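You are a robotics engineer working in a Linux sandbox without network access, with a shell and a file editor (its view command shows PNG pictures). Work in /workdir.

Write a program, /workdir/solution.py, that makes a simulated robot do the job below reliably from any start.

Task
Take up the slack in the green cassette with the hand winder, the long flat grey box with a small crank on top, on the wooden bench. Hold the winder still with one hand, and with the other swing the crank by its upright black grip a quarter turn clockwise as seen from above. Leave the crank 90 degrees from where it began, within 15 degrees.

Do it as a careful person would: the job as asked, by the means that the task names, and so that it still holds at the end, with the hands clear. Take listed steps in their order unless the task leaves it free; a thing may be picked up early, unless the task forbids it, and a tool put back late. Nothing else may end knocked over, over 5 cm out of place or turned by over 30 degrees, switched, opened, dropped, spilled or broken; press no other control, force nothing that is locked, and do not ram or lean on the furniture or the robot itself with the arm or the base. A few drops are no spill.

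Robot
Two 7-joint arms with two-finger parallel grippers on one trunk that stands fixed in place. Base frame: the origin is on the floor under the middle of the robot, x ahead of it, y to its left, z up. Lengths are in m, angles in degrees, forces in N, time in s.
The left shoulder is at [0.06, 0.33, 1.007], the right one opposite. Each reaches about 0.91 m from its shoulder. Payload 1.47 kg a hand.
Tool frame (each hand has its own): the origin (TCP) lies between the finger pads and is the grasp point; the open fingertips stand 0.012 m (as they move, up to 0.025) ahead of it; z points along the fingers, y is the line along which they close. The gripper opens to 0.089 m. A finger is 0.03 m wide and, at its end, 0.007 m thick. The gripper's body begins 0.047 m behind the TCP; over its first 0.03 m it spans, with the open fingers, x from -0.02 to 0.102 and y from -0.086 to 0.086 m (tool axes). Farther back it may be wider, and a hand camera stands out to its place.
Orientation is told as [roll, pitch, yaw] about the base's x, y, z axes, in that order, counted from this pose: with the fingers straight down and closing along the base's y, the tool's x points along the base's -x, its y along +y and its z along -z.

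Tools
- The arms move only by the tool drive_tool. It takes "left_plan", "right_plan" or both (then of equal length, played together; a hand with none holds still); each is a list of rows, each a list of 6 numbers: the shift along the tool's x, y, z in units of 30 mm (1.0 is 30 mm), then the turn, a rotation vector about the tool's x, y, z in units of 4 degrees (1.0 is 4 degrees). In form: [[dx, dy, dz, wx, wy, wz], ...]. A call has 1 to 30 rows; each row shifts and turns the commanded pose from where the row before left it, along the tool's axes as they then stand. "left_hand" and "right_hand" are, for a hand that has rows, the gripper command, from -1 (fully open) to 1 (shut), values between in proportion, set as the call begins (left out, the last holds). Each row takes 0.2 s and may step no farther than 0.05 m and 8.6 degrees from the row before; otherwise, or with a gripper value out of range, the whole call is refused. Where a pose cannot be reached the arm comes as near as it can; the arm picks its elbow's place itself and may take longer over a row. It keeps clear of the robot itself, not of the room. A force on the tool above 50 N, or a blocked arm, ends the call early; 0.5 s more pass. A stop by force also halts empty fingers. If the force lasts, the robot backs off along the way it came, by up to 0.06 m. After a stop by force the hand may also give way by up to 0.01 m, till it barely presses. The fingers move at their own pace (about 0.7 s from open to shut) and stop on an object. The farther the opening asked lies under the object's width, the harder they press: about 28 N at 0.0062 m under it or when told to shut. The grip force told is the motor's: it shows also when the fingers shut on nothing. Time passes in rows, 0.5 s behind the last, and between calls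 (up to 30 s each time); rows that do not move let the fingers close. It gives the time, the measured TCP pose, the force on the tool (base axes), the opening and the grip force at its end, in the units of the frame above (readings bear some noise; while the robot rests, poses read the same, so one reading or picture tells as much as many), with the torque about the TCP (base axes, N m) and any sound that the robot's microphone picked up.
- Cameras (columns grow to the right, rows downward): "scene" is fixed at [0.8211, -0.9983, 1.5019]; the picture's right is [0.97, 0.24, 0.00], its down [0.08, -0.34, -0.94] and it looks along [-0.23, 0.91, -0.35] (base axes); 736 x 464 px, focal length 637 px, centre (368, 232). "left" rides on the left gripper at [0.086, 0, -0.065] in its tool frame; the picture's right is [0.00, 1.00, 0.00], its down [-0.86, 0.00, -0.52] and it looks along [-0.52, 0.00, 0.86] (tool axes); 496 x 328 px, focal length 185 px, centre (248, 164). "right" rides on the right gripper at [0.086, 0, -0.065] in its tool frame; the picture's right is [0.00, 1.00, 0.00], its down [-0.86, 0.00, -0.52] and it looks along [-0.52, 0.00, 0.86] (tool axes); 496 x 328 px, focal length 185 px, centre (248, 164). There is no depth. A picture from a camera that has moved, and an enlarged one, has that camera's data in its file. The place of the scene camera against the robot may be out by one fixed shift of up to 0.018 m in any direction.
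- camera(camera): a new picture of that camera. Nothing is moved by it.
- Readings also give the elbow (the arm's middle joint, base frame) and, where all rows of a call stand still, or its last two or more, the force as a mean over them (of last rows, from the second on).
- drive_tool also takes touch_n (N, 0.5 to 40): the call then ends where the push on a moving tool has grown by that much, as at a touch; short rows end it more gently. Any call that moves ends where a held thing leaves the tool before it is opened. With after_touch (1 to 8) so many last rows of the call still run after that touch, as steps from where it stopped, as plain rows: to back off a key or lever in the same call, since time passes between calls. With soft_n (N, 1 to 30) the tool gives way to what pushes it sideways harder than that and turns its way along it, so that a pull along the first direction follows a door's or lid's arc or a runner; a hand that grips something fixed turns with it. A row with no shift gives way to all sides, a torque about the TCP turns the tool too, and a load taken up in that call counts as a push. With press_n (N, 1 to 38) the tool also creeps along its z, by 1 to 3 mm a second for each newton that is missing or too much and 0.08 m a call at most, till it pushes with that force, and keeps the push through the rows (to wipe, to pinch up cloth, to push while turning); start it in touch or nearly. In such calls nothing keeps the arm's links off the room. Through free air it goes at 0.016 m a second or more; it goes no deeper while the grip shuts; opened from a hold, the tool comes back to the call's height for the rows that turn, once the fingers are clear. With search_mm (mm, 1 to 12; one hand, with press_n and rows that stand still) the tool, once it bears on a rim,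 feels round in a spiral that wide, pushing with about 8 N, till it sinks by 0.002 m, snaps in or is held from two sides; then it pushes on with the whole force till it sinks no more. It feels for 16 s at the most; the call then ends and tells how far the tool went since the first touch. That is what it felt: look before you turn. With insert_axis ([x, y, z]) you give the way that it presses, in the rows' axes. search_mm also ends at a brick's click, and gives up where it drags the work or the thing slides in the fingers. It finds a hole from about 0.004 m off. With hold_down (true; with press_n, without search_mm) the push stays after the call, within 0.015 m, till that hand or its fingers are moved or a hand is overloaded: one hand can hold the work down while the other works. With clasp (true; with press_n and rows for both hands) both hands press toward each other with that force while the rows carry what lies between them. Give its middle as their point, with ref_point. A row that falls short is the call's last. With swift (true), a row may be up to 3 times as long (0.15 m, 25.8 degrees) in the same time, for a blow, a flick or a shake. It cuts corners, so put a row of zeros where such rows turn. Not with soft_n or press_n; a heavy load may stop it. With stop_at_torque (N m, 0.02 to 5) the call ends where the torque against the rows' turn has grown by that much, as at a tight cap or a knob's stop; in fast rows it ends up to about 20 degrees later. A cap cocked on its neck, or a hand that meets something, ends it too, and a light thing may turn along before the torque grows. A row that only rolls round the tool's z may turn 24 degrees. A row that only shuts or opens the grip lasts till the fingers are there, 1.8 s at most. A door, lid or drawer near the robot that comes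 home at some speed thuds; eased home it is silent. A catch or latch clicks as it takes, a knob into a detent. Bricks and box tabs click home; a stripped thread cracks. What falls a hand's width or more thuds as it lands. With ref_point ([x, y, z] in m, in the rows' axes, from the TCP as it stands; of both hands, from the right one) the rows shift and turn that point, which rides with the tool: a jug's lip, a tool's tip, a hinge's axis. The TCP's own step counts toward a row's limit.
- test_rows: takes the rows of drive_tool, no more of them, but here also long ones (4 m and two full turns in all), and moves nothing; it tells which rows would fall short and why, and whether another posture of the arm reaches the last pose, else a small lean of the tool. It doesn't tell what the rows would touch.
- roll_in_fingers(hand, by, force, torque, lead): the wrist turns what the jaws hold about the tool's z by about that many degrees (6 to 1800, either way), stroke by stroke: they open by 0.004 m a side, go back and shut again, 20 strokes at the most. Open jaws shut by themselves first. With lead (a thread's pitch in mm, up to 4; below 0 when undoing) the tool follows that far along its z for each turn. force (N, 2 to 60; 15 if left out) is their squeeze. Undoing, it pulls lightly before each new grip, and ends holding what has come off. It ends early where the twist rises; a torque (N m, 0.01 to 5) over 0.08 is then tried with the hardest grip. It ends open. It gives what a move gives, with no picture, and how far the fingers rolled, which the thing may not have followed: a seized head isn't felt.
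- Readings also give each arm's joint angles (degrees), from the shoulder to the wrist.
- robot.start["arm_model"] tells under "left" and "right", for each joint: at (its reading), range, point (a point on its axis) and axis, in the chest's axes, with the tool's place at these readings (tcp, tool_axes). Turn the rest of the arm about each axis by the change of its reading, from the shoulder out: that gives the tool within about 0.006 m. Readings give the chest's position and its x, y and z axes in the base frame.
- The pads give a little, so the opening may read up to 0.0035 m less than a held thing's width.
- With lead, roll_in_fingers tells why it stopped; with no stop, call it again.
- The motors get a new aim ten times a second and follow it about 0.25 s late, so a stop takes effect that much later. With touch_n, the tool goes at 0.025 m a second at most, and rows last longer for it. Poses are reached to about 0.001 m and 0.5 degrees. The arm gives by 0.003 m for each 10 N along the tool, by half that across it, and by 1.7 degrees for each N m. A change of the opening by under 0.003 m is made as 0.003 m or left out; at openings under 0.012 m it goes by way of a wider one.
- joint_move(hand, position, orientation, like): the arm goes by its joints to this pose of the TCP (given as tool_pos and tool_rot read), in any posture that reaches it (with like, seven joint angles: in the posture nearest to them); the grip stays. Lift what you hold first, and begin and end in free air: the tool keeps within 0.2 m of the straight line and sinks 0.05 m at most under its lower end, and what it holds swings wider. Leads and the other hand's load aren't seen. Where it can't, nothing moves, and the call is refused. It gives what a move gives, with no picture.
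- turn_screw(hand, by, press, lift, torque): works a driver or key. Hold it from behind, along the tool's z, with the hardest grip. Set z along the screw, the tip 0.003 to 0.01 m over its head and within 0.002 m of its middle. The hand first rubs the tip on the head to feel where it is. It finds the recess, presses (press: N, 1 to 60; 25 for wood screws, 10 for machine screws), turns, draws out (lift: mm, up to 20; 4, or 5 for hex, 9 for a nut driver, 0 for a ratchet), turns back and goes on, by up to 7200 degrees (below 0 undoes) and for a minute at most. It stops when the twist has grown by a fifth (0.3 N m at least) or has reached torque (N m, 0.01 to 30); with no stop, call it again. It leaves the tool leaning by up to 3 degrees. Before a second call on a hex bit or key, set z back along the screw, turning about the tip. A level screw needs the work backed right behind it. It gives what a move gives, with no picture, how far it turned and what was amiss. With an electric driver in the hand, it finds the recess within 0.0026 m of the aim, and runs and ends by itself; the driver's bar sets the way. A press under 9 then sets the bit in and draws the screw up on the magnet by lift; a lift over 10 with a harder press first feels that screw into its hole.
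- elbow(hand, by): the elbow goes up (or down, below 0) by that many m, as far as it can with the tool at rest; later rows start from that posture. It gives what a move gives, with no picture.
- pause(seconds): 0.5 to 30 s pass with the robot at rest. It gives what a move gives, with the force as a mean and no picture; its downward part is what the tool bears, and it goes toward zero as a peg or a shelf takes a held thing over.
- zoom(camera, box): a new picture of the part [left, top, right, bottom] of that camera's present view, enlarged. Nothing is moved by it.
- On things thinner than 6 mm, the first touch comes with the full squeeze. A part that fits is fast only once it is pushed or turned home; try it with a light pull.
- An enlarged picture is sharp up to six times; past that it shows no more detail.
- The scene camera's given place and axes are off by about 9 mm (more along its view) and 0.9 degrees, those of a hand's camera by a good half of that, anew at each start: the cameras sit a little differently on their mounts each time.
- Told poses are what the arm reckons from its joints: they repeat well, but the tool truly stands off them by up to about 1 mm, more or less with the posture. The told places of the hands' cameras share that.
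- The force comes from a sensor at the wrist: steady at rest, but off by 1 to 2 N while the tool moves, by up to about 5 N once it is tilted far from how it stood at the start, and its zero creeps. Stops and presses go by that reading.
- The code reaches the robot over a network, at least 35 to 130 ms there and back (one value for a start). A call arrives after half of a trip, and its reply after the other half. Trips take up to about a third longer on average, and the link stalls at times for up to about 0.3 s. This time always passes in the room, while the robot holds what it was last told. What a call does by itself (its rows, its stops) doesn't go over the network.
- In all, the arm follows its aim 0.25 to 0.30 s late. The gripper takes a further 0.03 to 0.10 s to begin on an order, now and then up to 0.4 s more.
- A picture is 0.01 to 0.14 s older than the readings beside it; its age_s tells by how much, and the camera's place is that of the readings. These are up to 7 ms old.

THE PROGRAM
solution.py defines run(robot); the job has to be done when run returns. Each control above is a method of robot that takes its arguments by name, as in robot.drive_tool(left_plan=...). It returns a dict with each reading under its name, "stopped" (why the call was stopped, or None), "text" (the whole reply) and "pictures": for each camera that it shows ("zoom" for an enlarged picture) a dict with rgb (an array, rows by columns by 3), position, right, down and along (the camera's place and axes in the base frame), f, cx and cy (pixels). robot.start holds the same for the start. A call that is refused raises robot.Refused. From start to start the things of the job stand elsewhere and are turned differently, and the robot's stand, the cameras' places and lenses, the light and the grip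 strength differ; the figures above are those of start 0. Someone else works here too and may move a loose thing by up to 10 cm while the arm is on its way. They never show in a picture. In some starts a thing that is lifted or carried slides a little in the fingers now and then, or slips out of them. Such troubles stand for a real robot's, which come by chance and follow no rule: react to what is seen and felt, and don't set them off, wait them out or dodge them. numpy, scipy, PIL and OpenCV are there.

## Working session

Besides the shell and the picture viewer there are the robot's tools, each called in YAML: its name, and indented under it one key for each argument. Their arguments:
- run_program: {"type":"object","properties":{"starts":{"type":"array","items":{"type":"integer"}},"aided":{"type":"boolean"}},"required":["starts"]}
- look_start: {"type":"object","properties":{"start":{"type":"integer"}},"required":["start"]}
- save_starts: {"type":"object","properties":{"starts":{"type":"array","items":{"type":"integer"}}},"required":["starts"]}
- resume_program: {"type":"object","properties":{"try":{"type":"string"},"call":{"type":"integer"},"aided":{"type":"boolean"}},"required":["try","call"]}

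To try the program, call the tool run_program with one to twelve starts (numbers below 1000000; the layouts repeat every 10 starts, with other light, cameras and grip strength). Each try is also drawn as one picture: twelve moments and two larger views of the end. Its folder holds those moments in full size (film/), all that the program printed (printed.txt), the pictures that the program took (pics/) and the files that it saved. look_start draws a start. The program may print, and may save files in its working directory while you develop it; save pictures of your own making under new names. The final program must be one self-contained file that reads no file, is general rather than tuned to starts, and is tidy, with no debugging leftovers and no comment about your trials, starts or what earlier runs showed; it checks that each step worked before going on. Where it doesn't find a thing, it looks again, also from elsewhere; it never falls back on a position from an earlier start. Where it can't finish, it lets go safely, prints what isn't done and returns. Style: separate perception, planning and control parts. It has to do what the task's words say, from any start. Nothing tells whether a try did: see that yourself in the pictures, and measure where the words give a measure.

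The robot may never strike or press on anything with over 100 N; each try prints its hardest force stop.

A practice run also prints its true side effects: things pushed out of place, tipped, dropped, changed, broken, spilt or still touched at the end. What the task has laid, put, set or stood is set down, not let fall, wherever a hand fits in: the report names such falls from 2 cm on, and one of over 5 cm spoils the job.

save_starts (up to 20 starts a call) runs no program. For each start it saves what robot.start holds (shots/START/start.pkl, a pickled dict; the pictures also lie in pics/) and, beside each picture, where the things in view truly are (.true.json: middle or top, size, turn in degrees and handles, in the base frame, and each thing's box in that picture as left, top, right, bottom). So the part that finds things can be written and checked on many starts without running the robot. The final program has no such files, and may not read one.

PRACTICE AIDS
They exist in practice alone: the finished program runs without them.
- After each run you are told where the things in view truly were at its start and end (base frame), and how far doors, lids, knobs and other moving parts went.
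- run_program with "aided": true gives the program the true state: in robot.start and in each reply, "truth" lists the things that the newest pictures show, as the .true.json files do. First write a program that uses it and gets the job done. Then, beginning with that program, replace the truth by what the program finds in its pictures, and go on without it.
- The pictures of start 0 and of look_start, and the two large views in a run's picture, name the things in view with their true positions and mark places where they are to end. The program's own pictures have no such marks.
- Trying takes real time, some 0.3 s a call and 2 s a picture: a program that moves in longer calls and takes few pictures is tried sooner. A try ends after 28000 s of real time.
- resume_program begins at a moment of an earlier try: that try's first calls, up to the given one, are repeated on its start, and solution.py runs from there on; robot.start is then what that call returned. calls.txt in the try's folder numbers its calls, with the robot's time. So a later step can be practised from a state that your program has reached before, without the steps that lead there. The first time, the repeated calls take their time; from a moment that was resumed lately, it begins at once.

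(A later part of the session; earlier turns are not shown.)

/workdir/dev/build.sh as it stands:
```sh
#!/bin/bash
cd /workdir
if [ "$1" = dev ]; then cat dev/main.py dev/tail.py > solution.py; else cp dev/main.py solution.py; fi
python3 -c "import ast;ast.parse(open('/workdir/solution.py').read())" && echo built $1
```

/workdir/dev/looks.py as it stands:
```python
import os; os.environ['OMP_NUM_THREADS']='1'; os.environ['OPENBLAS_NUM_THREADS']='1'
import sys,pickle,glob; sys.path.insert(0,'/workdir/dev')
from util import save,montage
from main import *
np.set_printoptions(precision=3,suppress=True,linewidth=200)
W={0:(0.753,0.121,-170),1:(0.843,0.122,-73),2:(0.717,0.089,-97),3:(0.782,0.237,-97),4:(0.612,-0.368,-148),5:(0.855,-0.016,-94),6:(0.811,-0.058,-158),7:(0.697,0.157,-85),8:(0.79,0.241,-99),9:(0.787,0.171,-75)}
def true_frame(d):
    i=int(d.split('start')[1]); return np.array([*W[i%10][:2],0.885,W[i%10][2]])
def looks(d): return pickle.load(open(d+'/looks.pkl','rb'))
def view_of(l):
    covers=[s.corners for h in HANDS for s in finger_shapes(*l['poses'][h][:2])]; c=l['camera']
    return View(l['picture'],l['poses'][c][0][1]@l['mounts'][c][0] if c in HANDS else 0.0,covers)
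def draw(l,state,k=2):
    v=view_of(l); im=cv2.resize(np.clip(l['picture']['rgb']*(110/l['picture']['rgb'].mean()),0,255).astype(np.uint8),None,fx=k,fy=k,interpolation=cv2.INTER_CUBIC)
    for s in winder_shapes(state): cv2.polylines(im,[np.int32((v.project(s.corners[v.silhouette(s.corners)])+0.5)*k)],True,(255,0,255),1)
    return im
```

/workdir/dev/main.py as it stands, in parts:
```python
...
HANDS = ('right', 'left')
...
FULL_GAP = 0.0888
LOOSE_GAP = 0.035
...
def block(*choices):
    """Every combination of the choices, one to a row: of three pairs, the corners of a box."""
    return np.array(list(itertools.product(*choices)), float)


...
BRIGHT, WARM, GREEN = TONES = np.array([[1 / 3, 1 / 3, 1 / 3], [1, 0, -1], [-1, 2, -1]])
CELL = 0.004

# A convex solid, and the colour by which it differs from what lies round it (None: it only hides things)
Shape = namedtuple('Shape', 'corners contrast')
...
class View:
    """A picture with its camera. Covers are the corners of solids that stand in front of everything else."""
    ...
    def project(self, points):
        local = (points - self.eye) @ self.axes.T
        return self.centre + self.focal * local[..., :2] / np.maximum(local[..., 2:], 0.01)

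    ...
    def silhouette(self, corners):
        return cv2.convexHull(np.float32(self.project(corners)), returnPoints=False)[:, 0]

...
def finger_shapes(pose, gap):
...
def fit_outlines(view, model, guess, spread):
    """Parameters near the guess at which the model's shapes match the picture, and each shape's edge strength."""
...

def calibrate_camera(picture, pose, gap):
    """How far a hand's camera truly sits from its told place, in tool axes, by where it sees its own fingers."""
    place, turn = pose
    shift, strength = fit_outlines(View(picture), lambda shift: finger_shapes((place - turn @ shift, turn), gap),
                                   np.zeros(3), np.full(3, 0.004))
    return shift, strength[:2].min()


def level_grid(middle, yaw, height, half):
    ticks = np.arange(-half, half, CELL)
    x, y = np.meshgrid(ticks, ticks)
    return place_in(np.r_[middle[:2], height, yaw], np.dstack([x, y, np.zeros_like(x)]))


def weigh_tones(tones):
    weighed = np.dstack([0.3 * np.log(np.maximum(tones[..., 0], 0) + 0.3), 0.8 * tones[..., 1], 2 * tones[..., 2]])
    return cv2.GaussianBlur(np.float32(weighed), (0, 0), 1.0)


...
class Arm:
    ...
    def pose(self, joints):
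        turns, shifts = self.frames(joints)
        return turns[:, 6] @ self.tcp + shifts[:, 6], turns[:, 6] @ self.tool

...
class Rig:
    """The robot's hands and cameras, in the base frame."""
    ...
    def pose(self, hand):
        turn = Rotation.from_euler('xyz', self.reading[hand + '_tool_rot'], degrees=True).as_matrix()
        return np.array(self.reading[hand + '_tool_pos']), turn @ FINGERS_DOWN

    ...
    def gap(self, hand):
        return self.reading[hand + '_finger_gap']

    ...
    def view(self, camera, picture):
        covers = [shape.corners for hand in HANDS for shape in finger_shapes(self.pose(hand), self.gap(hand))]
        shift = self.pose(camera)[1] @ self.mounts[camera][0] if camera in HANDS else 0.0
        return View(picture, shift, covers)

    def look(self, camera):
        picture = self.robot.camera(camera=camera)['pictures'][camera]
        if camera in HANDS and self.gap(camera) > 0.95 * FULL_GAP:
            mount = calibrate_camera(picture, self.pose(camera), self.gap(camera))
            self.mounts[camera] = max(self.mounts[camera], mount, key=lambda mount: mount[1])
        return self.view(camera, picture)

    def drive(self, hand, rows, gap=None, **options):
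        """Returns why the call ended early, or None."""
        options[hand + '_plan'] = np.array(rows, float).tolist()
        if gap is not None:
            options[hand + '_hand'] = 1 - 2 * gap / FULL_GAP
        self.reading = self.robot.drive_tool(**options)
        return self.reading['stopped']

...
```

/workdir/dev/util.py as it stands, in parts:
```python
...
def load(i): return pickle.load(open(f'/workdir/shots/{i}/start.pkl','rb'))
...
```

```bash
cd /workdir && sed -n 420,1000p dev/main.py
```

```text
        self.axes = axes / np.linalg.norm(axes, axis=1, keepdims=True)
        self.tcp = np.array(model['tcp']) @ chest + origin
        self.tool = Rotation.from_matrix((np.array(model['tool_axes']) @ chest).T).as_matrix()
        self.links = LINK_BALLS[:, 0].astype(int) - 1
        turns, shifts = self.frames(np.zeros((1, 7)))
        upright = self.shoulder + LINK_BALLS[:, 1:4] * [1, self.side, 1]
        self.link_centres = np.einsum('kji,kj->ki', turns[0, self.links], upright - shifts[0, self.links])

    def frames(self, joints):
        """How each link is turned and shifted from its place in the home posture."""
        turns, shifts = [np.eye(3)], [np.zeros(3)]
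        for axis, point, angles in zip(self.axes, self.points, (joints - self.home).T):
            pivot = turns[-1] @ point + shifts[-1]
            turns.append(turns[-1] @ Rotation.from_rotvec(angles[:, None] * axis).as_matrix())
            shifts.append(pivot - turns[-1] @ point)
        return np.stack(turns[1:], 1), np.stack(shifts[1:], 1)

    def pose(self, joints):
        turns, shifts = self.frames(joints)
        return turns[:, 6] @ self.tcp + shifts[:, 6], turns[:, 6] @ self.tool

    def balls(self, joints, gap):
        turns, shifts = self.frames(joints)
        hand = hand_balls(gap)
        links = np.r_[self.links, [6] * len(hand)]
        centres = np.r_[self.link_centres, self.tcp + hand[:, :3] @ self.tool.T]
        return (np.einsum('nkij,kj->nki', turns[:, links], centres) + shifts[:, links],
                np.r_[LINK_BALLS[:, 4], hand[:, 3]])

    def solve(self, pose, joints, steps=6, keep_swivel=False):
        """The postures that reach the poses with the least joint motion, and whether they do reach them."""
        place, turn = pose
        for _ in range(steps):
            turns, shifts = self.frames(joints)
            tcp = turns[:, 6] @ self.tcp + shifts[:, 6]
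            twist = Rotation.from_matrix(turn @ (turns[:, 6] @ self.tool).transpose(0, 2, 1)).as_rotvec()
            error = np.c_[place - tcp, 0.25 * twist]
            axes = np.einsum('nkij,kj->nki', turns, self.axes)
            pivots = np.einsum('nkij,kj->nki', turns, self.points) + shifts
            jacobian = np.concatenate([np.cross(axes, tcp[:, None] - pivots), 0.25 * axes], 2)
            if keep_swivel:
                jacobian[:, 2] = 0
            damping = np.eye(7) * (1e-6 + 0.3 * (error ** 2).sum(1))[:, None, None]
            step = np.linalg.solve(jacobian @ jacobian.transpose(0, 2, 1) + damping, jacobian @ error[..., None])
            step = step[..., 0] / np.maximum(1, np.abs(step).max(1) / 0.3)
            joints = np.clip(joints + step, self.low, self.high)
        return joints, np.linalg.norm(error, axis=1) < 0.001

    def posture(self, pose, swivel):
        """Elbow-up postures for the poses, with the elbow swung outward by swivel."""
        seed = np.tile([0.0, 30, 0, 90, 0, 30, 0], (len(swivel), 1))
        seed[:, 0] = -self.side * bearing(pose[0] - self.shoulder) - 0.6 * swivel
        seed[:, 2] = swivel
        return self.solve(pose, np.radians(seed), 25, keep_swivel=True)

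    def follow(self, joints, poses):
        """The postures along a chain of poses, as straight moves of the tool would bring them about."""
        chain, reached = [], True
        for pose in poses:
            joints, there = self.solve(pose, joints)
            chain.append(joints)
            reached = reached & there
        return np.stack(chain, 1), reached


def room_boxes(bench):
    return [(bench, *box) for box in (BENCH_BOX, DEVICES_BOX, WALL_BOX)]


def winder_boxes(winder):
    """The body with the cassette, and the space that the crank sweeps."""
    return [(winder, (-0.13, -0.055, -BODY_HEIGHT), (0.13, 0.055, CASSETTE_TOP)),
            (winder, (0.034, -0.046, 0), (0.126, 0.046, GRIP_TOP))]


def box_distance(points, frame, low, high):
    local = seen_from(frame, points)
    outside = np.maximum(low - local, local - high)
    return np.linalg.norm(np.maximum(outside, 0), axis=-1) + np.minimum(outside.max(-1), 0)


def box_clearance(balls, boxes):
    centres, radii = balls
    return np.min([(box_distance(centres, *box) - radii).min(-1) for box in boxes], axis=0)


def arm_clearance(balls, others):
    """The gap between each posture of one arm (rows) and each of the other (columns)."""
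    (centres, radii), (other_centres, other_radii) = balls, others
    gaps = cdist(centres.reshape(-1, 3), other_centres.reshape(-1, 3))
    return ((gaps.reshape(centres.shape[:2] + other_centres.shape[:2]) - other_radii).min(3) - radii[:, None]).min(1)


def shortfall(value, wanted):
    return np.maximum(0, 1 - value / wanted) ** 2


def strain(chain):
    """The cost of chains of postures that come near full stretch or a straight wrist."""
    elbow, wrist = np.degrees(chain[..., [3, 5]].min(1)).T
    return 2 * shortfall(elbow - 34, 20) + 2 * shortfall(np.maximum(wrist, 0), 15) + 10 * (wrist < 4)


def cheapest(cost, usable, count):
    return np.argsort(np.where(usable, cost, np.inf))[:min(count, usable.sum())]


def backed_off(pose, back, up):
    place, turn = pose
    return place - back * turn[..., 2] + up * UP, turn


def hold_pose(state, hold):
    """The pose in which the heel of the shut fingertips rests on the tray's rim; set askew, it may sit farther back."""
    x, y, heading, tilt = hold
    turn, way = aim(state[3] + heading, tilt), forward(heading)
    askew = np.abs(np.where(np.abs(y) > 0.04, way[..., 0], way[..., 1]))
    spot = np.stack([x, y, np.full_like(x, RIM_TOP)], -1) - (0.001 + 0.003 * askew)[..., None] * way
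    return place_in(state, spot) - turn @ HEEL, turn


def grip_pose(state, grip, angle, swing):
    """The pose that pinches the grip at this crank angle, with the hand swung clockwise from its middle heading."""
    heading, tilt = state[3] + grip[0] - swing, grip[1]
    drop = finger_reach(GRIP_WIDTH) * np.cos(np.radians(tilt)) + 0.015 * np.sin(np.radians(tilt))
    foot = place_in(state, PIVOT + CRANK_RADIUS * forward(-angle) + CRANK_ARM_TOP * UP)
    return foot - 0.005 * forward(heading) + np.multiply.outer(drop + 0.005, UP), aim(heading, tilt)


def next_stroke(remaining):
    """An even share of the turn that remains."""
    return remaining / max(1, np.ceil(abs(remaining) / (1.15 * STROKE)))


def stroke_poses(pose, state, stroke):
    """The tool carried rigidly round the crank's pivot."""
    place, turn = pose
    pivot = place_in(state, PIVOT)
    angles = np.linspace(0, stroke, int(np.ceil(abs(stroke) / 3)) + 1)[1:]
    return [(pivot + spin(-angle) @ (place - pivot), spin(-angle) @ turn) for angle in angles]


def hold_options(arm, state, bench):
    """Ways to press on the rim, clear of the cassette and over the bench: holds, (hover, hold) postures, costs."""
    which, veer, tilt, swivel = block(range(len(RIM_SPOTS)), (-30, -15, 0, 15, 30), (25, 35, 42, 50, 58, 64, 70),
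                                      (-60, -45, -30, -15, 0, 20)).T
    x, y = np.array(RIM_SPOTS)[which.astype(int)].T
    spot = place_in(state, np.c_[x, y, np.zeros_like(x)])
    holds = np.array([x, y, bearing(spot - arm.shoulder) + veer - state[3], tilt])
    place, turn = pose = hold_pose(state, holds)
    tips = block(np.linspace(-0.015, 0.015, 11), (-0.007, 0.007), HEEL[2] - np.linspace(0, 0.021, 8))
    cassette = np.r_[place_in(state, (state[5] - 0.05, state[6], 0)), state[3] + state[7]]
    free = box_distance(place[:, None] + tips @ turn.transpose(0, 2, 1), cassette,
                        (-0.05, -0.032, 0), (0.05, 0.032, CASSETTE_TOP)).min(1)
    support = (seen_from(bench, spot)[:, :2] * [1, -1]).min(1)
    holding, reached = arm.posture(pose, swivel)
    hovering, lifts = arm.solve(backed_off(pose, 0.03, 0.065), holding)
    room = np.minimum(box_clearance(arm.balls(hovering, FULL_GAP), room_boxes(bench)),
                      box_clearance(arm.balls(holding, 0.0), room_boxes(bench)))
    chains = np.stack([hovering, holding], 1)
    cost = (strain(chains) + 3 * shortfall(free, 0.006) + 3 * shortfall(support, 0.045) + 8 * shortfall(room, 0.04)
            + (x / 0.07) ** 2 + (tilt / 50) ** 2 + 0.1 * (veer / 30) ** 2 + 0.1 * (swivel / 45) ** 2)
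    best = cheapest(cost, reached & lifts & (free > 0.002) & (support > 0.01) & (room > 0.005), 700)
    return holds.T[best], chains[best], cost[best]


def grip_options(arm, state, bench, remaining):
    """Ways to carry the grip through the turn: grips, chains of postures from the ready one on, and costs."""
    veer, tilt, swivel = block((-24, -12, 0, 12, 24), (30, 40, 48, 55, 62, 67, 73), (-15, 5, 25, 45)).T
    grips = np.array([bearing(place_in(state, PIVOT) - arm.shoulder) + veer - state[3], tilt])
    stroke = next_stroke(remaining)
    count = max(1, round(remaining / stroke)) if stroke else 1
    poses = [grip_pose(state, grips, state[4] + (done + share) * stroke, (share - 0.5) * stroke)
             for done in range(count) for share in (0, 0.5, 1)]
    middle, reached = arm.posture(poses[1], swivel)
    before, enters = arm.follow(middle, [poses[0], backed_off(poses[0], 0.04, 0), backed_off(poses[0], 0.06, 0.06)])
    after, leaves = arm.follow(middle, poses[2:] + [backed_off(poses[-1], 0.06, 0.06)])
    chains = np.concatenate([before[:, ::-1], after], 1)
    balls = arm.balls(chains.reshape(-1, 7), LOOSE_GAP)
    room, over_winder = (box_clearance(balls, boxes).reshape(len(chains), -1).min(1)
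                         for boxes in (room_boxes(bench), winder_boxes(state)[:1]))
    cost = (strain(chains) + 8 * shortfall(room, 0.03) + ((tilt - 40) / 30) ** 2
            + 0.1 * (veer / 24) ** 2 + 0.1 * (swivel / 45) ** 2)
    best = cheapest(cost, reached & enters & leaves & (room > 0.005) & (over_winder > 0), 40)
    return grips.T[best], chains[best], cost[best]


def plan_job(arms, state, bench, remaining):
    """The best pair of a hold and a grip that keep out of each other's way, with either hand in either part."""
    plans = []
    for cranker, holder in itertools.permutations(HANDS):
        holds, hold_chains, hold_costs = hold_options(arms[holder], state, bench)
        if not len(holds):
            continue
        hovering = arms[holder].balls(hold_chains[:, 0], FULL_GAP)
        holding = arms[holder].balls(hold_chains[:, 1], 0.0)
        for grip, chain, grip_cost in zip(*grip_options(arms[cranker], state, bench, remaining)):
            if plans and grip_cost + hold_costs[0] > min(plan.cost for plan in plans):
                break
            apart = np.minimum(arm_clearance(holding, arms[cranker].balls(chain, LOOSE_GAP)).min(1),
                               arm_clearance(hovering, arms[cranker].balls(chain[:1], LOOSE_GAP))[:, 0])
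            cost = grip_cost + hold_costs + 8 * shortfall(apart, 0.05)
            for best in cheapest(cost, apart > 0.012, 1):
                ready = {holder: hold_chains[best, 0], cranker: chain[0]}
                plans.append(Plan(cost[best], state, holder, cranker, holds[best], grip, ready))
    return min(plans, key=lambda plan: plan.cost, default=None)


def plan_survey(arm, target, height):
    """A posture with the camera as nearly over the target as the arm's reach and its own fingers allow."""
    tilt, extra, swivel = block(range(30, 61, 5), (0, 0.04, 0.08, 0.15), (10, 30)).T
    heading = bearing(target[:3] - arm.shoulder)
    short = height * np.tan(np.radians(tilt - 30)) + extra
    turn = aim(heading, tilt)
    place = target[:3] + height * UP - short[:, None] * forward(heading) - turn @ CAMERA_MOUNT
    joints, reached = arm.posture((place, turn), swivel)
    best = cheapest(short + 0.3 * extra + swivel / 1e4, reached & (joints[:, 3] > np.radians(40)), 1)
    return joints[best[0]] if len(best) else None


def plan_route(arm, start, goal, gap, boxes, other):
    """Postures that lead from start to goal past the boxes and the other arm's balls, or None."""
    shares = np.arange(0.5, 8)[:, None] / 8

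    def clearance(joints):
        balls = arm.balls(joints, gap)
        return np.minimum(box_clearance(balls, boxes + [MAST_BOX]), arm_clearance(balls, other)[:, 0])

    def judge(vias):
        """The costs of routes, by the joints' travel and by tight places, and their least clearances."""
        stops = np.concatenate([np.tile(start, (len(vias), 1, 1)), vias, np.tile(goal, (len(vias), 1, 1))], 1)
        legs = np.diff(stops, axis=1)
        room = clearance((stops[:, :-1, None] + legs[:, :, None] * shares).reshape(-1, 7)).reshape(len(vias), 4, -1)
        travel = np.linalg.norm(legs * [1, 1, 0.8, 0.8, 0.4, 0.4, 0.2], axis=2)
        tightness = 5 * shortfall(room, 0.065) + 15 * shortfall(room, 0.035)
        return (travel * (travel + tightness.mean(2))).sum(1), room.min((1, 2))

    def cost_and_slope(vias):
        costs = judge((vias + 0.001 * np.eye(len(vias) + 1, len(vias), -1)).reshape(-1, 3, 7))[0]
        return costs[0], (costs[1:] - costs[0]) / 0.001

    straight = np.linspace(start, goal, 5)[1:4]
    if judge(straight[None])[1][0] > 0.045:
        return [straight[1], goal] if np.abs(goal - start).max() > 0.6 else [goal]
    least = max(min(0.01, clearance(np.array([start, goal])).min() - 0.004), -0.03)
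    for lift in (0, 0.5):
        seed = straight - lift * np.array([0, 1, 0, 0, 0, 0, 0])
        vias = minimize(cost_and_slope, seed.ravel(), jac=True, method='L-BFGS-B', options={'maxfun': 40},
                        bounds=[*zip(arm.low, arm.high)] * 3).x.reshape(3, 7)
        if judge(vias[None])[1][0] > least:
            return [*vias, goal]
    return None


# ----------------------------------------------------------------------------------------------------------------
# Control
# ----------------------------------------------------------------------------------------------------------------

class Setback(Exception):
    """A step did not work out: the hands draw back, and the job goes on from a fresh look."""


class Rig:
    """The robot's hands and cameras, in the base frame."""

    def __init__(self, robot):
        self.robot = robot
        self.reading = robot.start
        self.arms = {hand: Arm(robot.start, hand) for hand in HANDS}
        self.mounts = {hand: calibrate_camera(robot.start['pictures'][hand], self.pose(hand), self.gap(hand))
                       for hand in HANDS}

    def pose(self, hand):
        turn = Rotation.from_euler('xyz', self.reading[hand + '_tool_rot'], degrees=True).as_matrix()
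        return np.array(self.reading[hand + '_tool_pos']), turn @ FINGERS_DOWN

    def joints(self, hand):
        return np.radians(self.reading[hand + '_joint angles'])

    def gap(self, hand):
        return self.reading[hand + '_finger_gap']

    def force(self, hand):
        return np.array(self.reading[hand + '_force'])

    def view(self, camera, picture):
        covers = [shape.corners for hand in HANDS for shape in finger_shapes(self.pose(hand), self.gap(hand))]
        shift = self.pose(camera)[1] @ self.mounts[camera][0] if camera in HANDS else 0.0
        return View(picture, shift, covers)

    def look(self, camera):
        picture = self.robot.camera(camera=camera)['pictures'][camera]
        if camera in HANDS and self.gap(camera) > 0.95 * FULL_GAP:
            mount = calibrate_camera(picture, self.pose(camera), self.gap(camera))
            self.mounts[camera] = max(self.mounts[camera], mount, key=lambda mount: mount[1])
        return self.view(camera, picture)

    def drive(self, hand, rows, gap=None, **options):
        """Returns why the call ended early, or None."""
        options[hand + '_plan'] = np.array(rows, float).tolist()
        if gap is not None:
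            options[hand + '_hand'] = 1 - 2 * gap / FULL_GAP
        self.reading = self.robot.drive_tool(**options)
        return self.reading['stopped']

    def set_gap(self, hand, gap):
        self.drive(hand, np.zeros((4, 6)), gap)

    def glide(self, hand, poses, gap=None, step=0.015, **options):
        """Moves the tool straight from pose to pose."""
        place, turn = self.pose(hand)
        rows = []
        for next_place, next_turn in poses:
            twist = Rotation.from_matrix(turn.T @ next_turn).as_rotvec()
            count = int(max(np.linalg.norm(next_place - place) / step, np.degrees(np.linalg.norm(twist)) / 5)) + 1
            for _ in range(count):
                rows.append(np.r_[turn.T @ (next_place - place) / count / 0.03, np.degrees(twist) / count / 4])
                turn = turn @ Rotation.from_rotvec(twist / count).as_matrix()
            place = next_place
        for first in range(0, len(rows), 30):
            stopped = self.drive(hand, rows[first:first + 30], gap, **options)
            if stopped:
                return stopped
        return None

    def reach(self, hand, poses, gap=None):
        """A slow move that is meant to meet nothing."""
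        stopped = self.glide(hand, poses, gap, step=0.008, touch_n=6)
        if stopped or np.linalg.norm(self.pose(hand)[0] - poses[-1][0]) > 0.005:
            raise Setback(f'the {hand} hand did not get to its place ({stopped or "out of reach"})')

    def press_down(self, hand, force, **options):
        """Sets a push that leans a little back, against the way in which a leaning hand gives under load."""
        turn = self.pose(hand)[1]
        way = -UP - 0.25 * forward(bearing(turn[:, 2]))
        self.drive(hand, np.zeros((6, 6)), press_n=force, insert_axis=(turn.T @ way / np.linalg.norm(way)).tolist(),
                   **options)

    def route(self, hand, goal, boxes):
        other = HANDS[1 - HANDS.index(hand)]
        in_the_way = self.arms[other].balls(self.joints(other)[None], self.gap(other))
        return plan_route(self.arms[hand], self.joints(hand), goal, self.gap(hand), boxes, in_the_way)

    def travel(self, hand, route):
        """Takes the arm through free air, posture by posture."""
        if route is None:
            raise Setback(f'no clear way for the {hand} arm')
        for joints in route:
            (place,), (turn,) = self.arms[hand].pose(joints[None])
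            angles = Rotation.from_matrix(turn @ FINGERS_DOWN).as_euler('xyz', degrees=True)
            self.reading = self.robot.joint_move(hand=hand, position=place.tolist(), orientation=angles.tolist(),
                                                 like=np.degrees(joints).tolist())
            if self.reading['stopped'] or np.linalg.norm(self.pose(hand)[0] - place) > 0.01:
                raise Setback(f'the {hand} arm was held up on its way ({self.reading["stopped"]})')


class Job:
    """The steps of the job, each checked before the next."""

    def __init__(self, robot):
        self.rig = Rig(robot)
        self.state = None
        self.bench = None
        self.start_angle = None
        self.turned = 0.0
        self.lowered_holder = None
        self.lowered_cranker = None
        self.unloaded_force = np.zeros(3)

    def remaining(self):
        return QUARTER_TURN - self.turned

    def boxes(self, winder):
        if self.bench is not None:
            return room_boxes(self.bench) + winder_boxes(winder)
        return [(np.array([0.45, 0, winder[2], 0]), (0, -2, -1), (2, 2, 0.1))]

    def note(self, state):
        self.state = state
        if self.start_angle is not None:
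            self.turned += wrap(state[4] - self.start_angle - self.turned)

    def measure(self, hand, crank=True):
        for _ in range(2):
            state = measure_winder(self.rig.look(hand), self.state, None if crank else self.state[4])
            if state is not None:
                return self.note(state)
        raise Setback(f'the {hand} camera does not show the winder')

    def check_plan(self, plan):
        ends = [(-0.13, 0, 0), (0.13, 0, 0)]
        if np.linalg.norm(place_in(self.state, ends) - place_in(plan.state, ends), axis=1).max() > 0.018:
            raise Setback('the winder has been moved')

    def survey(self, guess, height):
        """Looks down on a likely place of the winder; true if it is there."""
        rig = self.rig
        posture = plan_survey(rig.arms['right'], guess, height)
        route = None if posture is None else rig.route('right', posture, self.boxes(guess))
        if route is None:
            return False
        rig.travel('right', route)
        view = rig.look('right')
        for rise in (0, 0.025, -0.025, 0.05, -0.05):
            state = measure_winder(view, guess + [0, 0, rise, 0])
            if state is not None:
                self.note(state)
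                if self.bench is None:
                    self.bench = measure_bench(view, state)
                return True
        return False

    def find_winder(self, pictures=None):
        """Searches all cameras' pictures; failing that, again with the right hand looking out to other sides."""
        rig = self.rig
        ahead = np.array([0.65, 0.0, USUAL_TOP, 0.0])
        for pan, height in ((None, 0.3), (0, 0.34), (-35, 0.3)):
            if pan is not None:
                lookout = np.r_[rig.arms['right'].home[:6], 0] + np.radians([pan, 0, 0, 0, 0, -40, 0])
                rig.travel('right', rig.route('right', lookout, self.boxes(ahead)))
            views = [rig.view(camera, pictures[camera]) if pictures and pan is None else rig.look(camera)
                     for camera in HANDS + ('scene',)]
            matches = sorted((search_winder(view, ahead, 0.75) for view in views), key=lambda match: -match[0])
            for likeness, guess in matches[:2]:
                if likeness > 0.55 and self.survey(guess, height):
                    return
        raise Setback('the winder was not found')

    def find_again(self):
        """Looks from where the hands are; failing that, clears the view and searches anew."""
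        for hand in HANDS:
            state = measure_winder(self.rig.look(hand), self.state)
            if state is not None:
                return self.note(state)
        self.go_home('left')
        self.find_winder()

    def go_home(self, hand):
        rig = self.rig
        rig.travel(hand, rig.route(hand, rig.arms[hand].home, self.boxes(self.state)))

    def take_places(self):
        """Plans the job and brings both hands to their places above the winder."""
        rig = self.rig
        plan = plan_job(rig.arms, self.state, self.bench, self.remaining())
        if plan is None:
            raise Setback('the hands cannot both work on the winder where it lies')
        rig.set_gap(plan.cranker, LOOSE_GAP)
        for hand in HANDS:
            route = rig.route(hand, plan.ready[hand], self.boxes(self.state))
            if route is None and hand == 'right':
                self.go_home('left')
                route = rig.route(hand, plan.ready[hand], self.boxes(self.state))
            rig.travel(hand, route)
        return plan

    def hold_winder(self, plan):
        rig, hand = self.rig, plan.holder
        for height in (0.025, 0.008):
            self.measure(hand, crank=False)
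            self.check_plan(plan)
            self.lowered_holder, self.unloaded_force = hand, rig.force(hand)
            rig.reach(hand, [backed_off(hold_pose(self.state, plan.hold), 0, height)], gap=0.0)
        pose = hold_pose(self.state, plan.hold)
        touched = rig.glide(hand, [backed_off(pose, 0, -0.01)], step=0.002, touch_n=3)
        if not touched or rig.pose(hand)[0][2] - pose[0][2] > 0.0035:
            raise Setback('the fingertips did not come down on the winder')
        rig.press_down(hand, HOLD_FORCE, hold_down=True)
        self.measure(hand, crank=False)
        if np.linalg.norm((hold_pose(self.state, plan.hold)[0] - rig.pose(hand)[0])[:2]) > 0.008:
            raise Setback('the fingertips are not on the rim')

    def presses(self, hand):
        return (self.rig.force(hand) - self.unloaded_force)[2] > HOLD_FORCE / 2

    def check_hold(self, plan):
        if not self.presses(plan.holder):
            raise Setback('the hold on the winder has slackened')

    def swing_once(self, plan):
        """Pinches the grip, carries it through one stroke and lets it go."""
        rig, hand = self.rig, plan.cranker
        stroke = next_stroke(self.remaining())
        rig.reach(hand, [grip_pose(self.state, plan.grip, self.state[4], -stroke / 2)])
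        self.measure(hand)
        pose = grip_pose(self.state, plan.grip, self.state[4], -stroke / 2)
        if abs((pose[0] - rig.pose(hand)[0]) @ pose[1][:, 1]) > 0.0007:
            rig.reach(hand, [pose])
        rig.set_gap(hand, PINCH_GAP)
        if not PINCH_GAP + 0.0008 < rig.gap(hand) < GRIP_WIDTH + 0.004:
            raise Setback('the fingers did not close on the grip')
        self.check_hold(plan)
        rig.glide(hand, stroke_poses(rig.pose(hand), self.state, stroke), touch_n=30)
        rig.set_gap(hand, LOOSE_GAP)

    def turn_crank(self, plan):
        rig, hand = self.rig, plan.cranker
        self.measure(hand)
        self.check_plan(plan)
        self.check_hold(plan)
        self.lowered_cranker = hand
        pose = grip_pose(self.state, plan.grip, self.state[4], -next_stroke(self.remaining()) / 2)
        rig.reach(hand, [backed_off(pose, 0.045, 0)])
        self.measure(hand)
        if self.start_angle is None:
            self.start_angle = self.state[4]
        for _ in range(6):
            if abs(self.remaining()) <= TURN_AIM:
                return
            self.check_plan(plan)
            self.swing_once(plan)
            self.measure(hand)
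        if abs(self.remaining()) > TURN_AIM:
            raise Setback('the crank does not follow the hand')

    def lift(self, hand):
        pose = self.rig.pose(hand)
        rise = np.clip(self.state[2] + 0.13 - pose[0][2], 0.02, 0.08)
        stopped = self.rig.glide(hand, [backed_off(pose, 0, 0.02), backed_off(pose, 0.045, rise)])
        if stopped:
            raise Setback(f'the {hand} hand did not come clear ({stopped})')

    def draw_back(self):
        """Frees the grip and lifts that hand away; only then eases off the hold, so that nothing is dragged."""
        if self.lowered_cranker:
            self.rig.set_gap(self.lowered_cranker, LOOSE_GAP)
            self.lift(self.lowered_cranker)
            self.lowered_cranker = None
        if self.lowered_holder:
            if self.presses(self.lowered_holder):
                self.rig.press_down(self.lowered_holder, 3.0)
            self.lift(self.lowered_holder)
            self.lowered_holder = None

    def attempt(self, pictures):
        if self.state is None:
            self.find_winder(pictures)
        else:
            self.find_again()
        if abs(self.remaining()) > TURN_ACCEPTED:
            plan = self.take_places()
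            self.hold_winder(plan)
            self.turn_crank(plan)
            self.draw_back()
            self.measure(plan.cranker)
        if abs(self.remaining()) > TURN_ACCEPTED:
            raise Setback('the crank did not stay at a quarter turn')


def run(robot):
    job = Job(robot)
    for attempt in range(ATTEMPTS):
        try:
            job.draw_back()
            job.attempt(None if attempt else robot.start['pictures'])
        except (Setback, robot.Refused) as setback:
            print(f'Setback: {setback}.')
        else:
            print(f'Done: the crank stands {job.turned:.0f} degrees clockwise of where it began.')
            return
    try:
        job.draw_back()
    except (Setback, robot.Refused) as setback:
        print(f'Not done: the hands are not clear of the winder: {setback}.')
    print(f'Not done: the crank was last seen {job.turned:.0f} of {QUARTER_TURN:.0f} degrees round.')
```

```bash
cd /workdir && cp dev/main.py dev/main_v3.py && python3 - <<'EOF'
p='dev/main.py'
s=open(p).read()
old=s[s.index("def calibrate_camera("):s.index("def level_grid(")]
new='''def calibrate_camera(picture, pose, gap):
    """How far a hand's camera truly sits from its told place, in tool axes, by where it sees its own fingers.

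    Also gives the strength of the match; where the fingers are not made out, both are zero.
    """
    (place, turn), view = pose, View(picture)
    best = (np.zeros(3), 0.0)
    for seed in np.r_[np.zeros((1, 3)), block(*[(-0.007, 0.007)] * 3)]:
        shift, strength = fit_outlines(view, lambda shift: finger_shapes((place - turn @ shift, turn), gap),
                                       seed, np.full(3, 0.004))
        if strength[:2].min() > max(best[1], 0.33):
            best = (shift, strength[:2].min())
        if best[1] > CLEAR_MATCH:
            break
    return best


'''
s=s.replace(old,new)
s=s.replace("CELL = 0.004\n","CELL = 0.004\nCLEAR_MATCH = 0.45\n")
old="""        if camera in HANDS and self.gap(camera) > 0.95 * FULL_GAP:
"""
new="""        wide_enough = 0.95 * FULL_GAP if self.mounts[camera][1] > CLEAR_MATCH else 0.9 * LOOSE_GAP
"""
open(p,'w').write(s)
EOF
cat dev/t_cal2.py; cat dev/tail.py
```

```text
import sys,time; sys.path.insert(0,'/workdir/dev')
from looks import *
from multiprocessing import Pool
np.set_printoptions(precision=1,suppress=True,linewidth=200)
def cal(picture,pose,gap,seeds,spread):
    place,turn=pose; v=View(picture); best=(np.zeros(3),-1)
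    for s in seeds:
        sh,st=fit_outlines(v,lambda shift:finger_shapes((place-turn@shift,turn),gap),s,np.full(3,spread))
        if st[:2].min()>best[1]: best=(sh,st[:2].min())
        if best[1]>0.45: break
    return best
Z=np.zeros((1,3)); C=np.r_[Z,block(*[(-0.007,0.007)]*3)]
def job(d):
    rng=np.random.default_rng(int(d.split('start')[1])); out=[]; L=looks(d)
    for h in HANDS:
        ref=L[-1]['mounts'][h]
        if ref[1]<0.4: print('weak ref',d,h,ref); continue
        for l in [l for l in L if l['camera']==h][:4]:
            pose,gap=l['poses'][h][:2]
            if gap<0.03: continue
            want=rng.normal(0,0.0065,3).clip(-0.014,0.014); pic=dict(l['picture']); pic['position']=np.array(pic['position'])+pose[1]@(ref[0]-want)
            row=[l['n']==0,gap]
            for seeds,sp in ((Z,0.004),(Z,0.008),(C,0.004)):
                t=time.time(); sh,st=cal(pic,pose,gap,seeds,sp); row+=[np.linalg.norm(sh-want),st,time.time()-t]
            out.append(row+list(sh-want))
    return out
if __name__=='__main__':
    with Pool(2) as p: R=np.array(sum(p.map(job,sorted(glob.glob('/workdir/runs/01[79]_*')+glob.glob('/workdir/runs/020_*'))),[]))
    for name,m in (('start',R[:,0]==1),('open',(R[:,0]==0)&(R[:,1]>0.08)),('loose',R[:,1]<0.08)):
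        for k,meth in enumerate(('narrow','wide','multi')):
            e,s,t=R[m][:,2+3*k:5+3*k].T; ok=s>0.3
            print(name,meth,len(e),'accepted',ok.sum(),'err med/max mm',np.round([np.median(e[ok])*1e3,e[ok].max()*1e3],1),'best wrong strength %.2f'%s[e>0.004].max(initial=0),'t %.2f'%t.mean())
        ok=m&(R[:,9]>0.3); print('   bias',R[ok,-3:].mean(0)*1e3,R[ok,-3:].std(0)*1e3)


# ---- development logging ----
_run = run


class _Spy:
    def __init__(self, robot):
        self._r = robot
        self.start = robot.start
        self.Refused = robot.Refused
        self.n = 0
        self.log = open('log.txt', 'w')
        self.truth = robot.start.get('truth')

    def say(self, *a):
        print(*a, file=self.log, flush=True)

    def __getattr__(self, name):
        fn = getattr(self._r, name)

        def call(**kw):
            self.n += 1
            try:
                r = fn(**kw)
            except Exception as e:
                self.say(self.n, name, 'REFUSED', e, {k: np.round(v, 3).tolist() for k, v in kw.items() if k in ('position', 'like')})
                raise
            if r.get('truth'):
                self.truth = r['truth']
            if name == 'camera':
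                self.say(self.n, 'camera', kw['camera'])
                return r
            hand = kw.get('hand') or ('left' if 'left_plan' in kw else 'right')
            opts = {k: (np.round(v, 2).tolist() if not isinstance(v, (str, bool)) else v) for k, v in kw.items() if not k.endswith('_plan') and k not in ('position', 'orientation', 'like', 'hand')}
            rows = len(kw.get(hand + '_plan', []))
            self.say(self.n, 't%.1f' % r['time_s'], name, hand, rows, opts, 'pos', r[hand + '_tool_pos'], 'gap', r[hand + '_finger_gap'], 'FL', r['left_force'], 'FR', r['right_force'], r['stopped'] or '', [l for l in r['text'].splitlines() if 'sound' in l.lower() or 'heard' in l.lower()] or '')
            if 'press_n' in kw:
                self.say('        TEXT', r['text'][:300].replace('\n', ' / '))
            return r
        return call


def run(robot):
    import time
    spy = _Spy(robot)
    note0, plan0 = Job.note, Job.take_places

    def note(self, state):
        note0(self, state)
        msg = 'state %s turned %.1f' % (np.round(state[:5], 4).tolist(), self.turned)
        try:
            w = [t for t in spy.truth if t['name'] == 'hand winder'][0]
            c = [t for t in spy.truth if t['name'] == 'winder crank'][0]
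            msg += ' | true %s yaw %s tilt %s crank %s' % (w.get('centre'), w.get('yaw'), w.get('tilt'), c.get('now'))
        except Exception as e:
            pass
        spy.say('   ', msg)

    def take_places(self):
        plan = plan0(self)
        spy.say('    plan', round(plan.cost, 2), plan.holder, np.round(plan.hold, 3).tolist(), np.round(plan.grip, 1), 'bench', np.round(self.bench, 3))
        return plan

    looks, view0 = [], Rig.view

    def view(self, camera, picture):
        looks.append(dict(n=spy.n, camera=camera, picture=dict(picture), truth=spy.truth, mounts=dict(self.mounts),
                          poses={h: (self.pose(h), self.gap(h), self.joints(h)) for h in HANDS}))
        return view0(self, camera, picture)

    Job.note, Job.take_places, Rig.view = note, take_places, view
    try:
        _run(spy)
    finally:
        import pickle
        pickle.dump(looks, open('looks.pkl', 'wb'))
        Rig.view = view0
        Job.note, Job.take_places = note0, plan0
```

```bash
cd /workdir && python3 - <<'EOF'
p='dev/main.py'
s=open(p).read()
old=s[s.index("    def look(self, camera):"):s.index("    def drive(self")]
new='''    def look(self, camera):
        """Wide open fingers show the camera's place best; loosely open ones serve while it is still unknown."""
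        picture = self.robot.camera(camera=camera)['pictures'][camera]
        if camera in HANDS and self.gap(camera) > 0.9 * (FULL_GAP if self.mounts[camera][1] else LOOSE_GAP):
            mount = calibrate_camera(picture, self.pose(camera), self.gap(camera))
            self.mounts[camera] = max(self.mounts[camera], mount, key=lambda mount: mount[1])
        return self.view(camera, picture)

'''
s=s.replace(old,new)
s=s.replace("CELL = 0.004\nCLEAR_MATCH = 0.45\n","CELL = 0.004\n").replace("best[1] > CLEAR_MATCH","best[1] > 0.45")
open(p,'w').write(s)
EOF
cat > dev/t_cal3.py <<'EOF'
import sys,time,pickle,glob; sys.path.insert(0,'/workdir/dev')
import numpy as np, main as M
from multiprocessing import Pool
class R: pass
def job(i):
    r=R(); r.start=pickle.load(open(f'/workdir/shots/{i}/start.pkl','rb'))
    t=time.time(); rig=M.Rig(r)
    return i,[(np.round(rig.mounts[h][0]*1e3,1).tolist(),round(float(rig.mounts[h][1]),2)) for h in M.HANDS],round(time.time()-t,2)
if __name__=='__main__':
    with Pool(2) as p: out=p.map(job,range(80))
    S=np.array([[m[1] for m in o[1]] for o in out]); print('zero',(S==0).sum(),'weak',((S>0)&(S<0.45)).sum(),'of',S.size,'max t',max(o[2] for o in out))
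    for o in out:
        if min(m[1] for m in o[1])<0.45 or max(np.linalg.norm(m[0]) for m in o[1])>11: print(o)
EOF
OMP_NUM_THREADS=1 python3 dev/t_cal3.py; dev/build.sh dev
```

```text
zero 10 weak 8 of 160 max t 0.77
(6, [([0.0, 0.0, 0.0], 0.0), ([1.0, -1.1, -4.5], 0.5)], 0.44)
(7, [([-0.5, -5.0, -0.2], 0.44), ([0.7, -3.7, 7.9], 0.5)], 0.48)
(14, [([-0.9, -2.2, 1.2], 0.37), ([3.6, -1.0, 0.4], 0.48)], 0.52)
(16, [([0.0, 0.0, 0.0], 0.0), ([0.2, 4.7, -1.3], 0.48)], 0.55)
(20, [([-10.3, 8.6, 8.5], 0.5), ([-3.8, 4.4, -4.0], 0.53)], 0.3)
(24, [([0.8, -3.9, 0.1], 0.44), ([2.5, -4.9, -7.7], 0.54)], 0.48)
(26, [([0.0, 0.0, 0.0], 0.0), ([0.9, 2.7, -12.0], 0.52)], 0.47)
(28, [([-5.3, -1.4, 7.9], 0.53), ([-9.2, 3.0, 12.2], 0.55)], 0.21)
(34, [([5.4, 0.1, -8.0], 0.37), ([2.8, 2.9, -3.2], 0.5)], 0.51)
(36, [([0.0, 0.0, 0.0], 0.0), ([0.6, 2.7, -1.4], 0.48)], 0.55)
(44, [([0.0, 0.0, 0.0], 0.0), ([-2.9, 1.4, 1.2], 0.52)], 0.46)
(46, [([0.0, 0.0, 0.0], 0.0), ([16.6, 0.2, -20.1], 0.51)], 0.77)
(47, [([-4.7, -2.1, 2.5], 0.54), ([-7.7, -0.1, 8.8], 0.51)], 0.11)
(50, [([-2.4, -2.0, 5.7], 0.51), ([-5.6, 0.0, 9.8], 0.47)], 0.11)
(51, [([-0.0, 3.5, -8.7], 0.53), ([0.9, 0.4, -11.1], 0.54)], 0.1)
(52, [([-12.2, 6.1, 7.0], 0.56), ([-7.7, -1.4, -2.1], 0.49)], 0.12)
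(54, [([-6.9, -4.4, 12.1], 0.4), ([1.6, -1.9, -10.3], 0.57)], 0.5)
(56, [([0.0, 0.0, 0.0], 0.0), ([6.7, 2.9, -8.5], 0.45)], 0.52)
(63, [([4.8, 9.7, -13.2], 0.59), ([-2.2, 0.1, -0.4], 0.58)], 0.09)
(64, [([-5.9, 0.8, 2.4], 0.4), ([-4.1, -7.0, 1.3], 0.52)], 0.52)
(65, [([-3.5, 2.7, -1.5], 0.59), ([1.6, -1.9, -10.0], 0.4)], 0.49)
(66, [([0.0, 0.0, 0.0], 0.0), ([-8.6, 1.4, -2.1], 0.56)], 0.52)
(67, [([5.8, 1.2, -0.9], 0.5), ([-1.0, 10.8, 4.9], 0.47)], 0.1)
(69, [([-2.6, 11.0, 6.5], 0.51), ([1.9, 1.2, 1.3], 0.44)], 0.49)
(72, [([0.0, 0.0, 0.0], 0.0), ([-5.6, 2.5, 7.5], 0.54)], 0.48)
(75, [([6.5, 1.7, -10.8], 0.57), ([-4.4, 4.5, 15.6], 0.52)], 0.29)
(76, [([0.0, 0.0, 0.0], 0.0), ([-2.9, -1.3, -4.3], 0.54)], 0.48)
built dev
```

```bash
cd /workdir && cat > dev/t_cal4.py <<'EOF'
import sys,time,pickle,glob; sys.path.insert(0,'/workdir/dev')
import numpy as np, main as M, cv2
class R: pass
tiles=[]
for i,h in ((46,'left'),(75,'left'),(46,'right'),(28,'left')):
    r=R(); r.start=pickle.load(open(f'/workdir/shots/{i}/start.pkl','rb'))
    rig=M.Rig(r); pic=r.start['pictures'][h]
    img=cv2.resize(np.asarray(pic['rgb'])[...,::-1].copy(),None,fx=3,fy=3,interpolation=cv2.INTER_CUBIC)
    for sh,col in ((0.0,(0,0,255)),(rig.pose(h)[1]@rig.mounts[h][0],(0,255,0))):
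        v=M.View(pic,sh)
        for s in M.finger_shapes(rig.pose(h),rig.gap(h))[:2]:
            px=(v.project(s.corners[v.silhouette(s.corners)])+0.5)*3
            cv2.polylines(img,[np.int32(px)],True,col,1)
    cv2.putText(img,f'{i} {h} f={pic["f"]:.0f}',(370,400),0,1,(255,255,0),2)
    tiles.append(img[350:900,350:1140])
cv2.imwrite('/tmp/cal4.png',np.vstack([np.hstack(tiles[:2]),np.hstack(tiles[2:])]))
EOF
python3 dev/t_cal4.py
```

```text
(no output)
```

View /tmp/cal4.png

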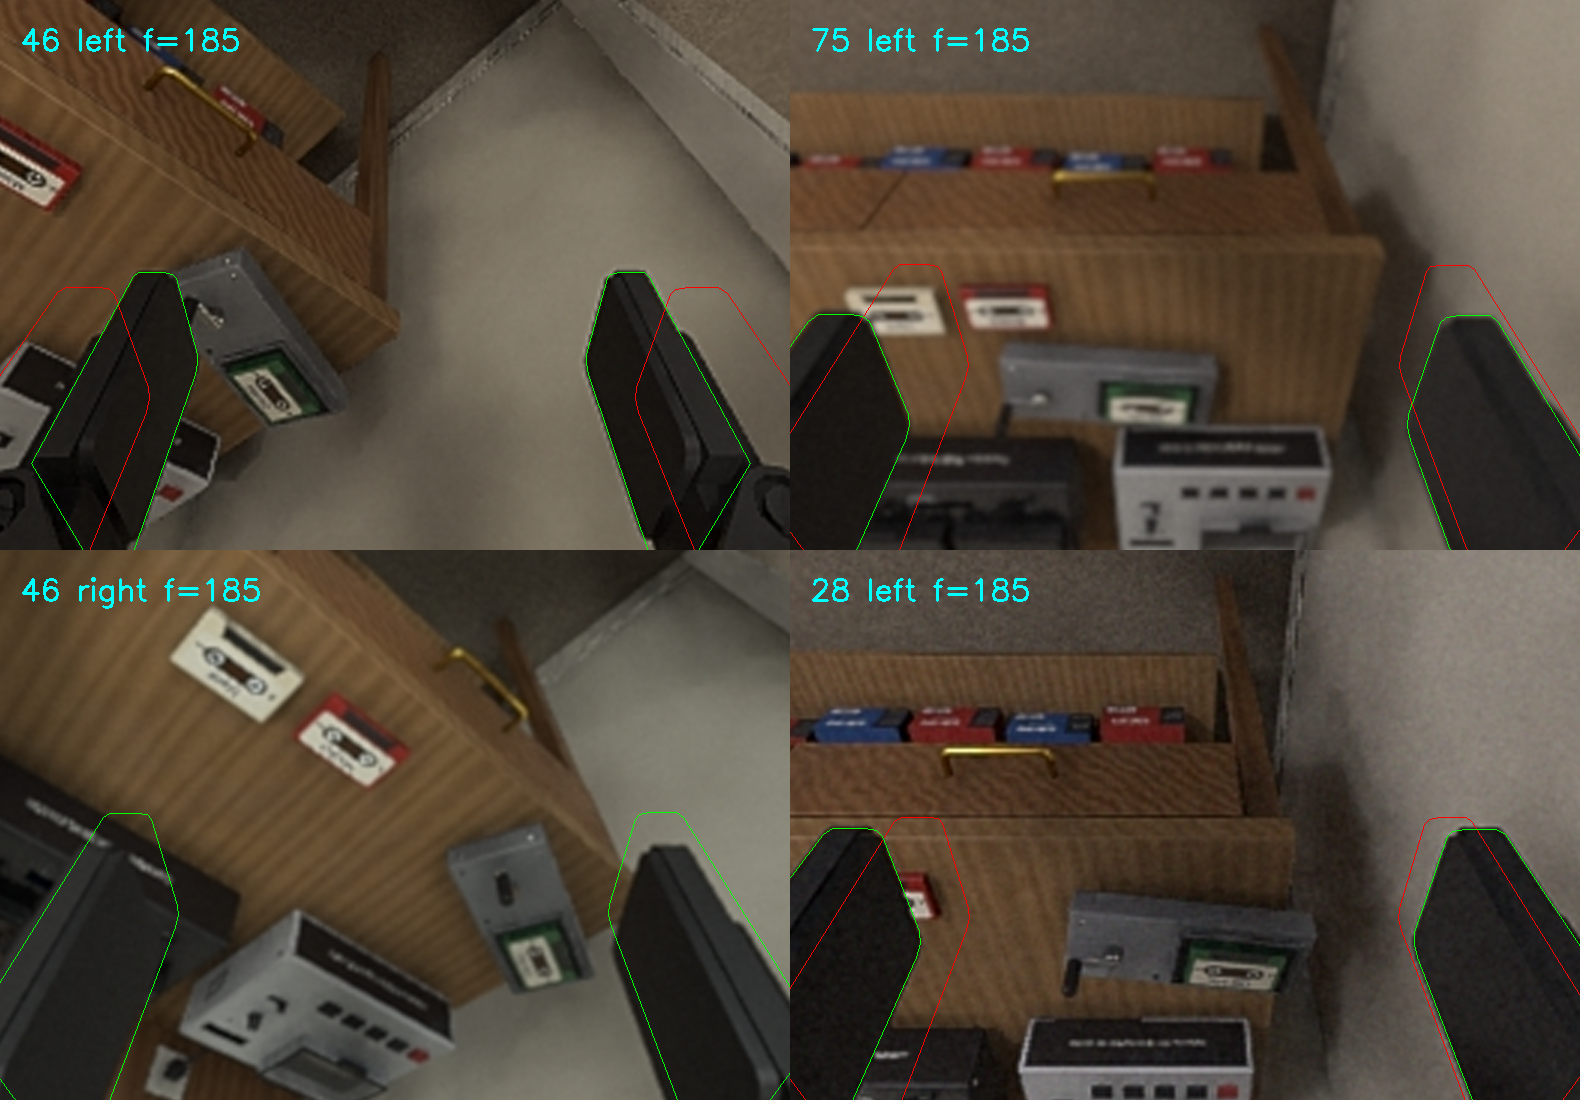

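```bash
cd /workdir && cat > dev/t_cal5.py <<'EOF'
import sys,time,pickle,glob; sys.path.insert(0,'/workdir/dev')
from looks import *
import main as M
from multiprocessing import Pool
np.set_printoptions(precision=1,suppress=True,linewidth=200)
CAM=np.array([[0,1,0],[-0.86,0,-0.52],[-0.52,0,0.86]])
def cal(picture,pose,gap,seeds,spread):
    place,turn=pose; v=View(picture); best=(np.zeros(3),0)
    for s in seeds:
        sh,st=fit_outlines(v,lambda shift:finger_shapes((place-turn@shift,turn),gap),s,np.full(3,spread))
        if st[:2].min()>max(best[1],0.33): best=(sh,st[:2].min())
        if best[1]>0.45: break
    return best
Z=np.zeros((1,3)); C=np.r_[Z,block(*[(-0.007,0.007)]*3)]
D=np.r_[Z,block((-0.005,0.005),(-0.005,0.005),(0,-0.015,0.015))@CAM]
E=np.r_[Z,block((0,-0.008,0.008),(0,-0.008,0.008),(-0.01,0.01))@CAM]
def job(d):
    rng=np.random.default_rng(int(d.split('start')[1])); out=[]; L=looks(d)
    for h in HANDS:
        ref=L[-1]['mounts'][h]
        if ref[1]<0.4: continue
        for l in [l for l in L if l['camera']==h][:4]*2:
            pose,gap=l['poses'][h][:2]
            if gap<0.03: continue
            want=(rng.normal(0,1,3)*[0.006,0.006,0.012]).clip(-0.026,0.026)@CAM; pic=dict(l['picture']); pic['position']=np.array(pic['position'])+pose[1]@(ref[0]-want)
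            row=[l['n']==0,gap]
            for seeds,sp in ((C,0.004),(D,0.004),(E,0.004)):
                t=time.time(); sh,st=cal(pic,pose,gap,seeds,sp); row+=[np.linalg.norm(sh-want),st,time.time()-t]
            out.append(row+list(sh-want))
    return out
class R_: pass
def job0(i):
    r=R_(); r.start=pickle.load(open(f'/workdir/shots/{i}/start.pkl','rb')); rig=M.Rig(r)
    return [CAM@rig.mounts[h][0] for h in HANDS if rig.mounts[h][1]]
if __name__=='__main__':
    with Pool(2) as p:
        S=np.array(sum(p.map(job0,range(80)),[]))*1e3; print('true spread',S.std(0),np.abs(S).max(0))
        R=np.array(sum(p.map(job,sorted(glob.glob('/workdir/runs/01[79]_*')+glob.glob('/workdir/runs/020_*'))),[]))
    for name,m in (('start',R[:,0]==1),('open',(R[:,0]==0)&(R[:,1]>0.08)),('loose',R[:,1]<0.08)):
        for k,meth in enumerate('CDE'):
            e,s,t=R[m][:,2+3*k:5+3*k].T; ok=s>0.3
            print(name,meth,len(e),'accepted',ok.sum(),'err med/max mm',np.round([np.median(e[ok])*1e3,e[ok].max()*1e3],1),'wrong',(e[ok]>0.004).sum(),'t %.2f'%t.mean())
EOF
OMP_NUM_THREADS=1 timeout 570 python3 dev/t_cal5.py
```

```text
true spread [3.4 2.7 6.3] [11.   8.5 25.9]
start C 104 accepted 85 err med/max mm [1.2 2. ] wrong 0 t 0.18
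start D 104 accepted 97 err med/max mm [1.2 2. ] wrong 0 t 0.20
start E 104 accepted 96 err med/max mm [1.2 2. ] wrong 0 t 0.25
open C 112 accepted 106 err med/max mm [ 0.2 12.6] wrong 4 t 0.15
open D 112 accepted 108 err med/max mm [0.2 7.6] wrong 2 t 0.15
open E 112 accepted 109 err med/max mm [0.2 8.4] wrong 2 t 0.17
loose C 104 accepted 93 err med/max mm [1.3 3. ] wrong 0 t 0.12
loose D 104 accepted 97 err med/max mm [1.1 3.7] wrong 0 t 0.15
loose E 104 accepted 98 err med/max mm [1.2 4.4] wrong 1 t 0.18
```

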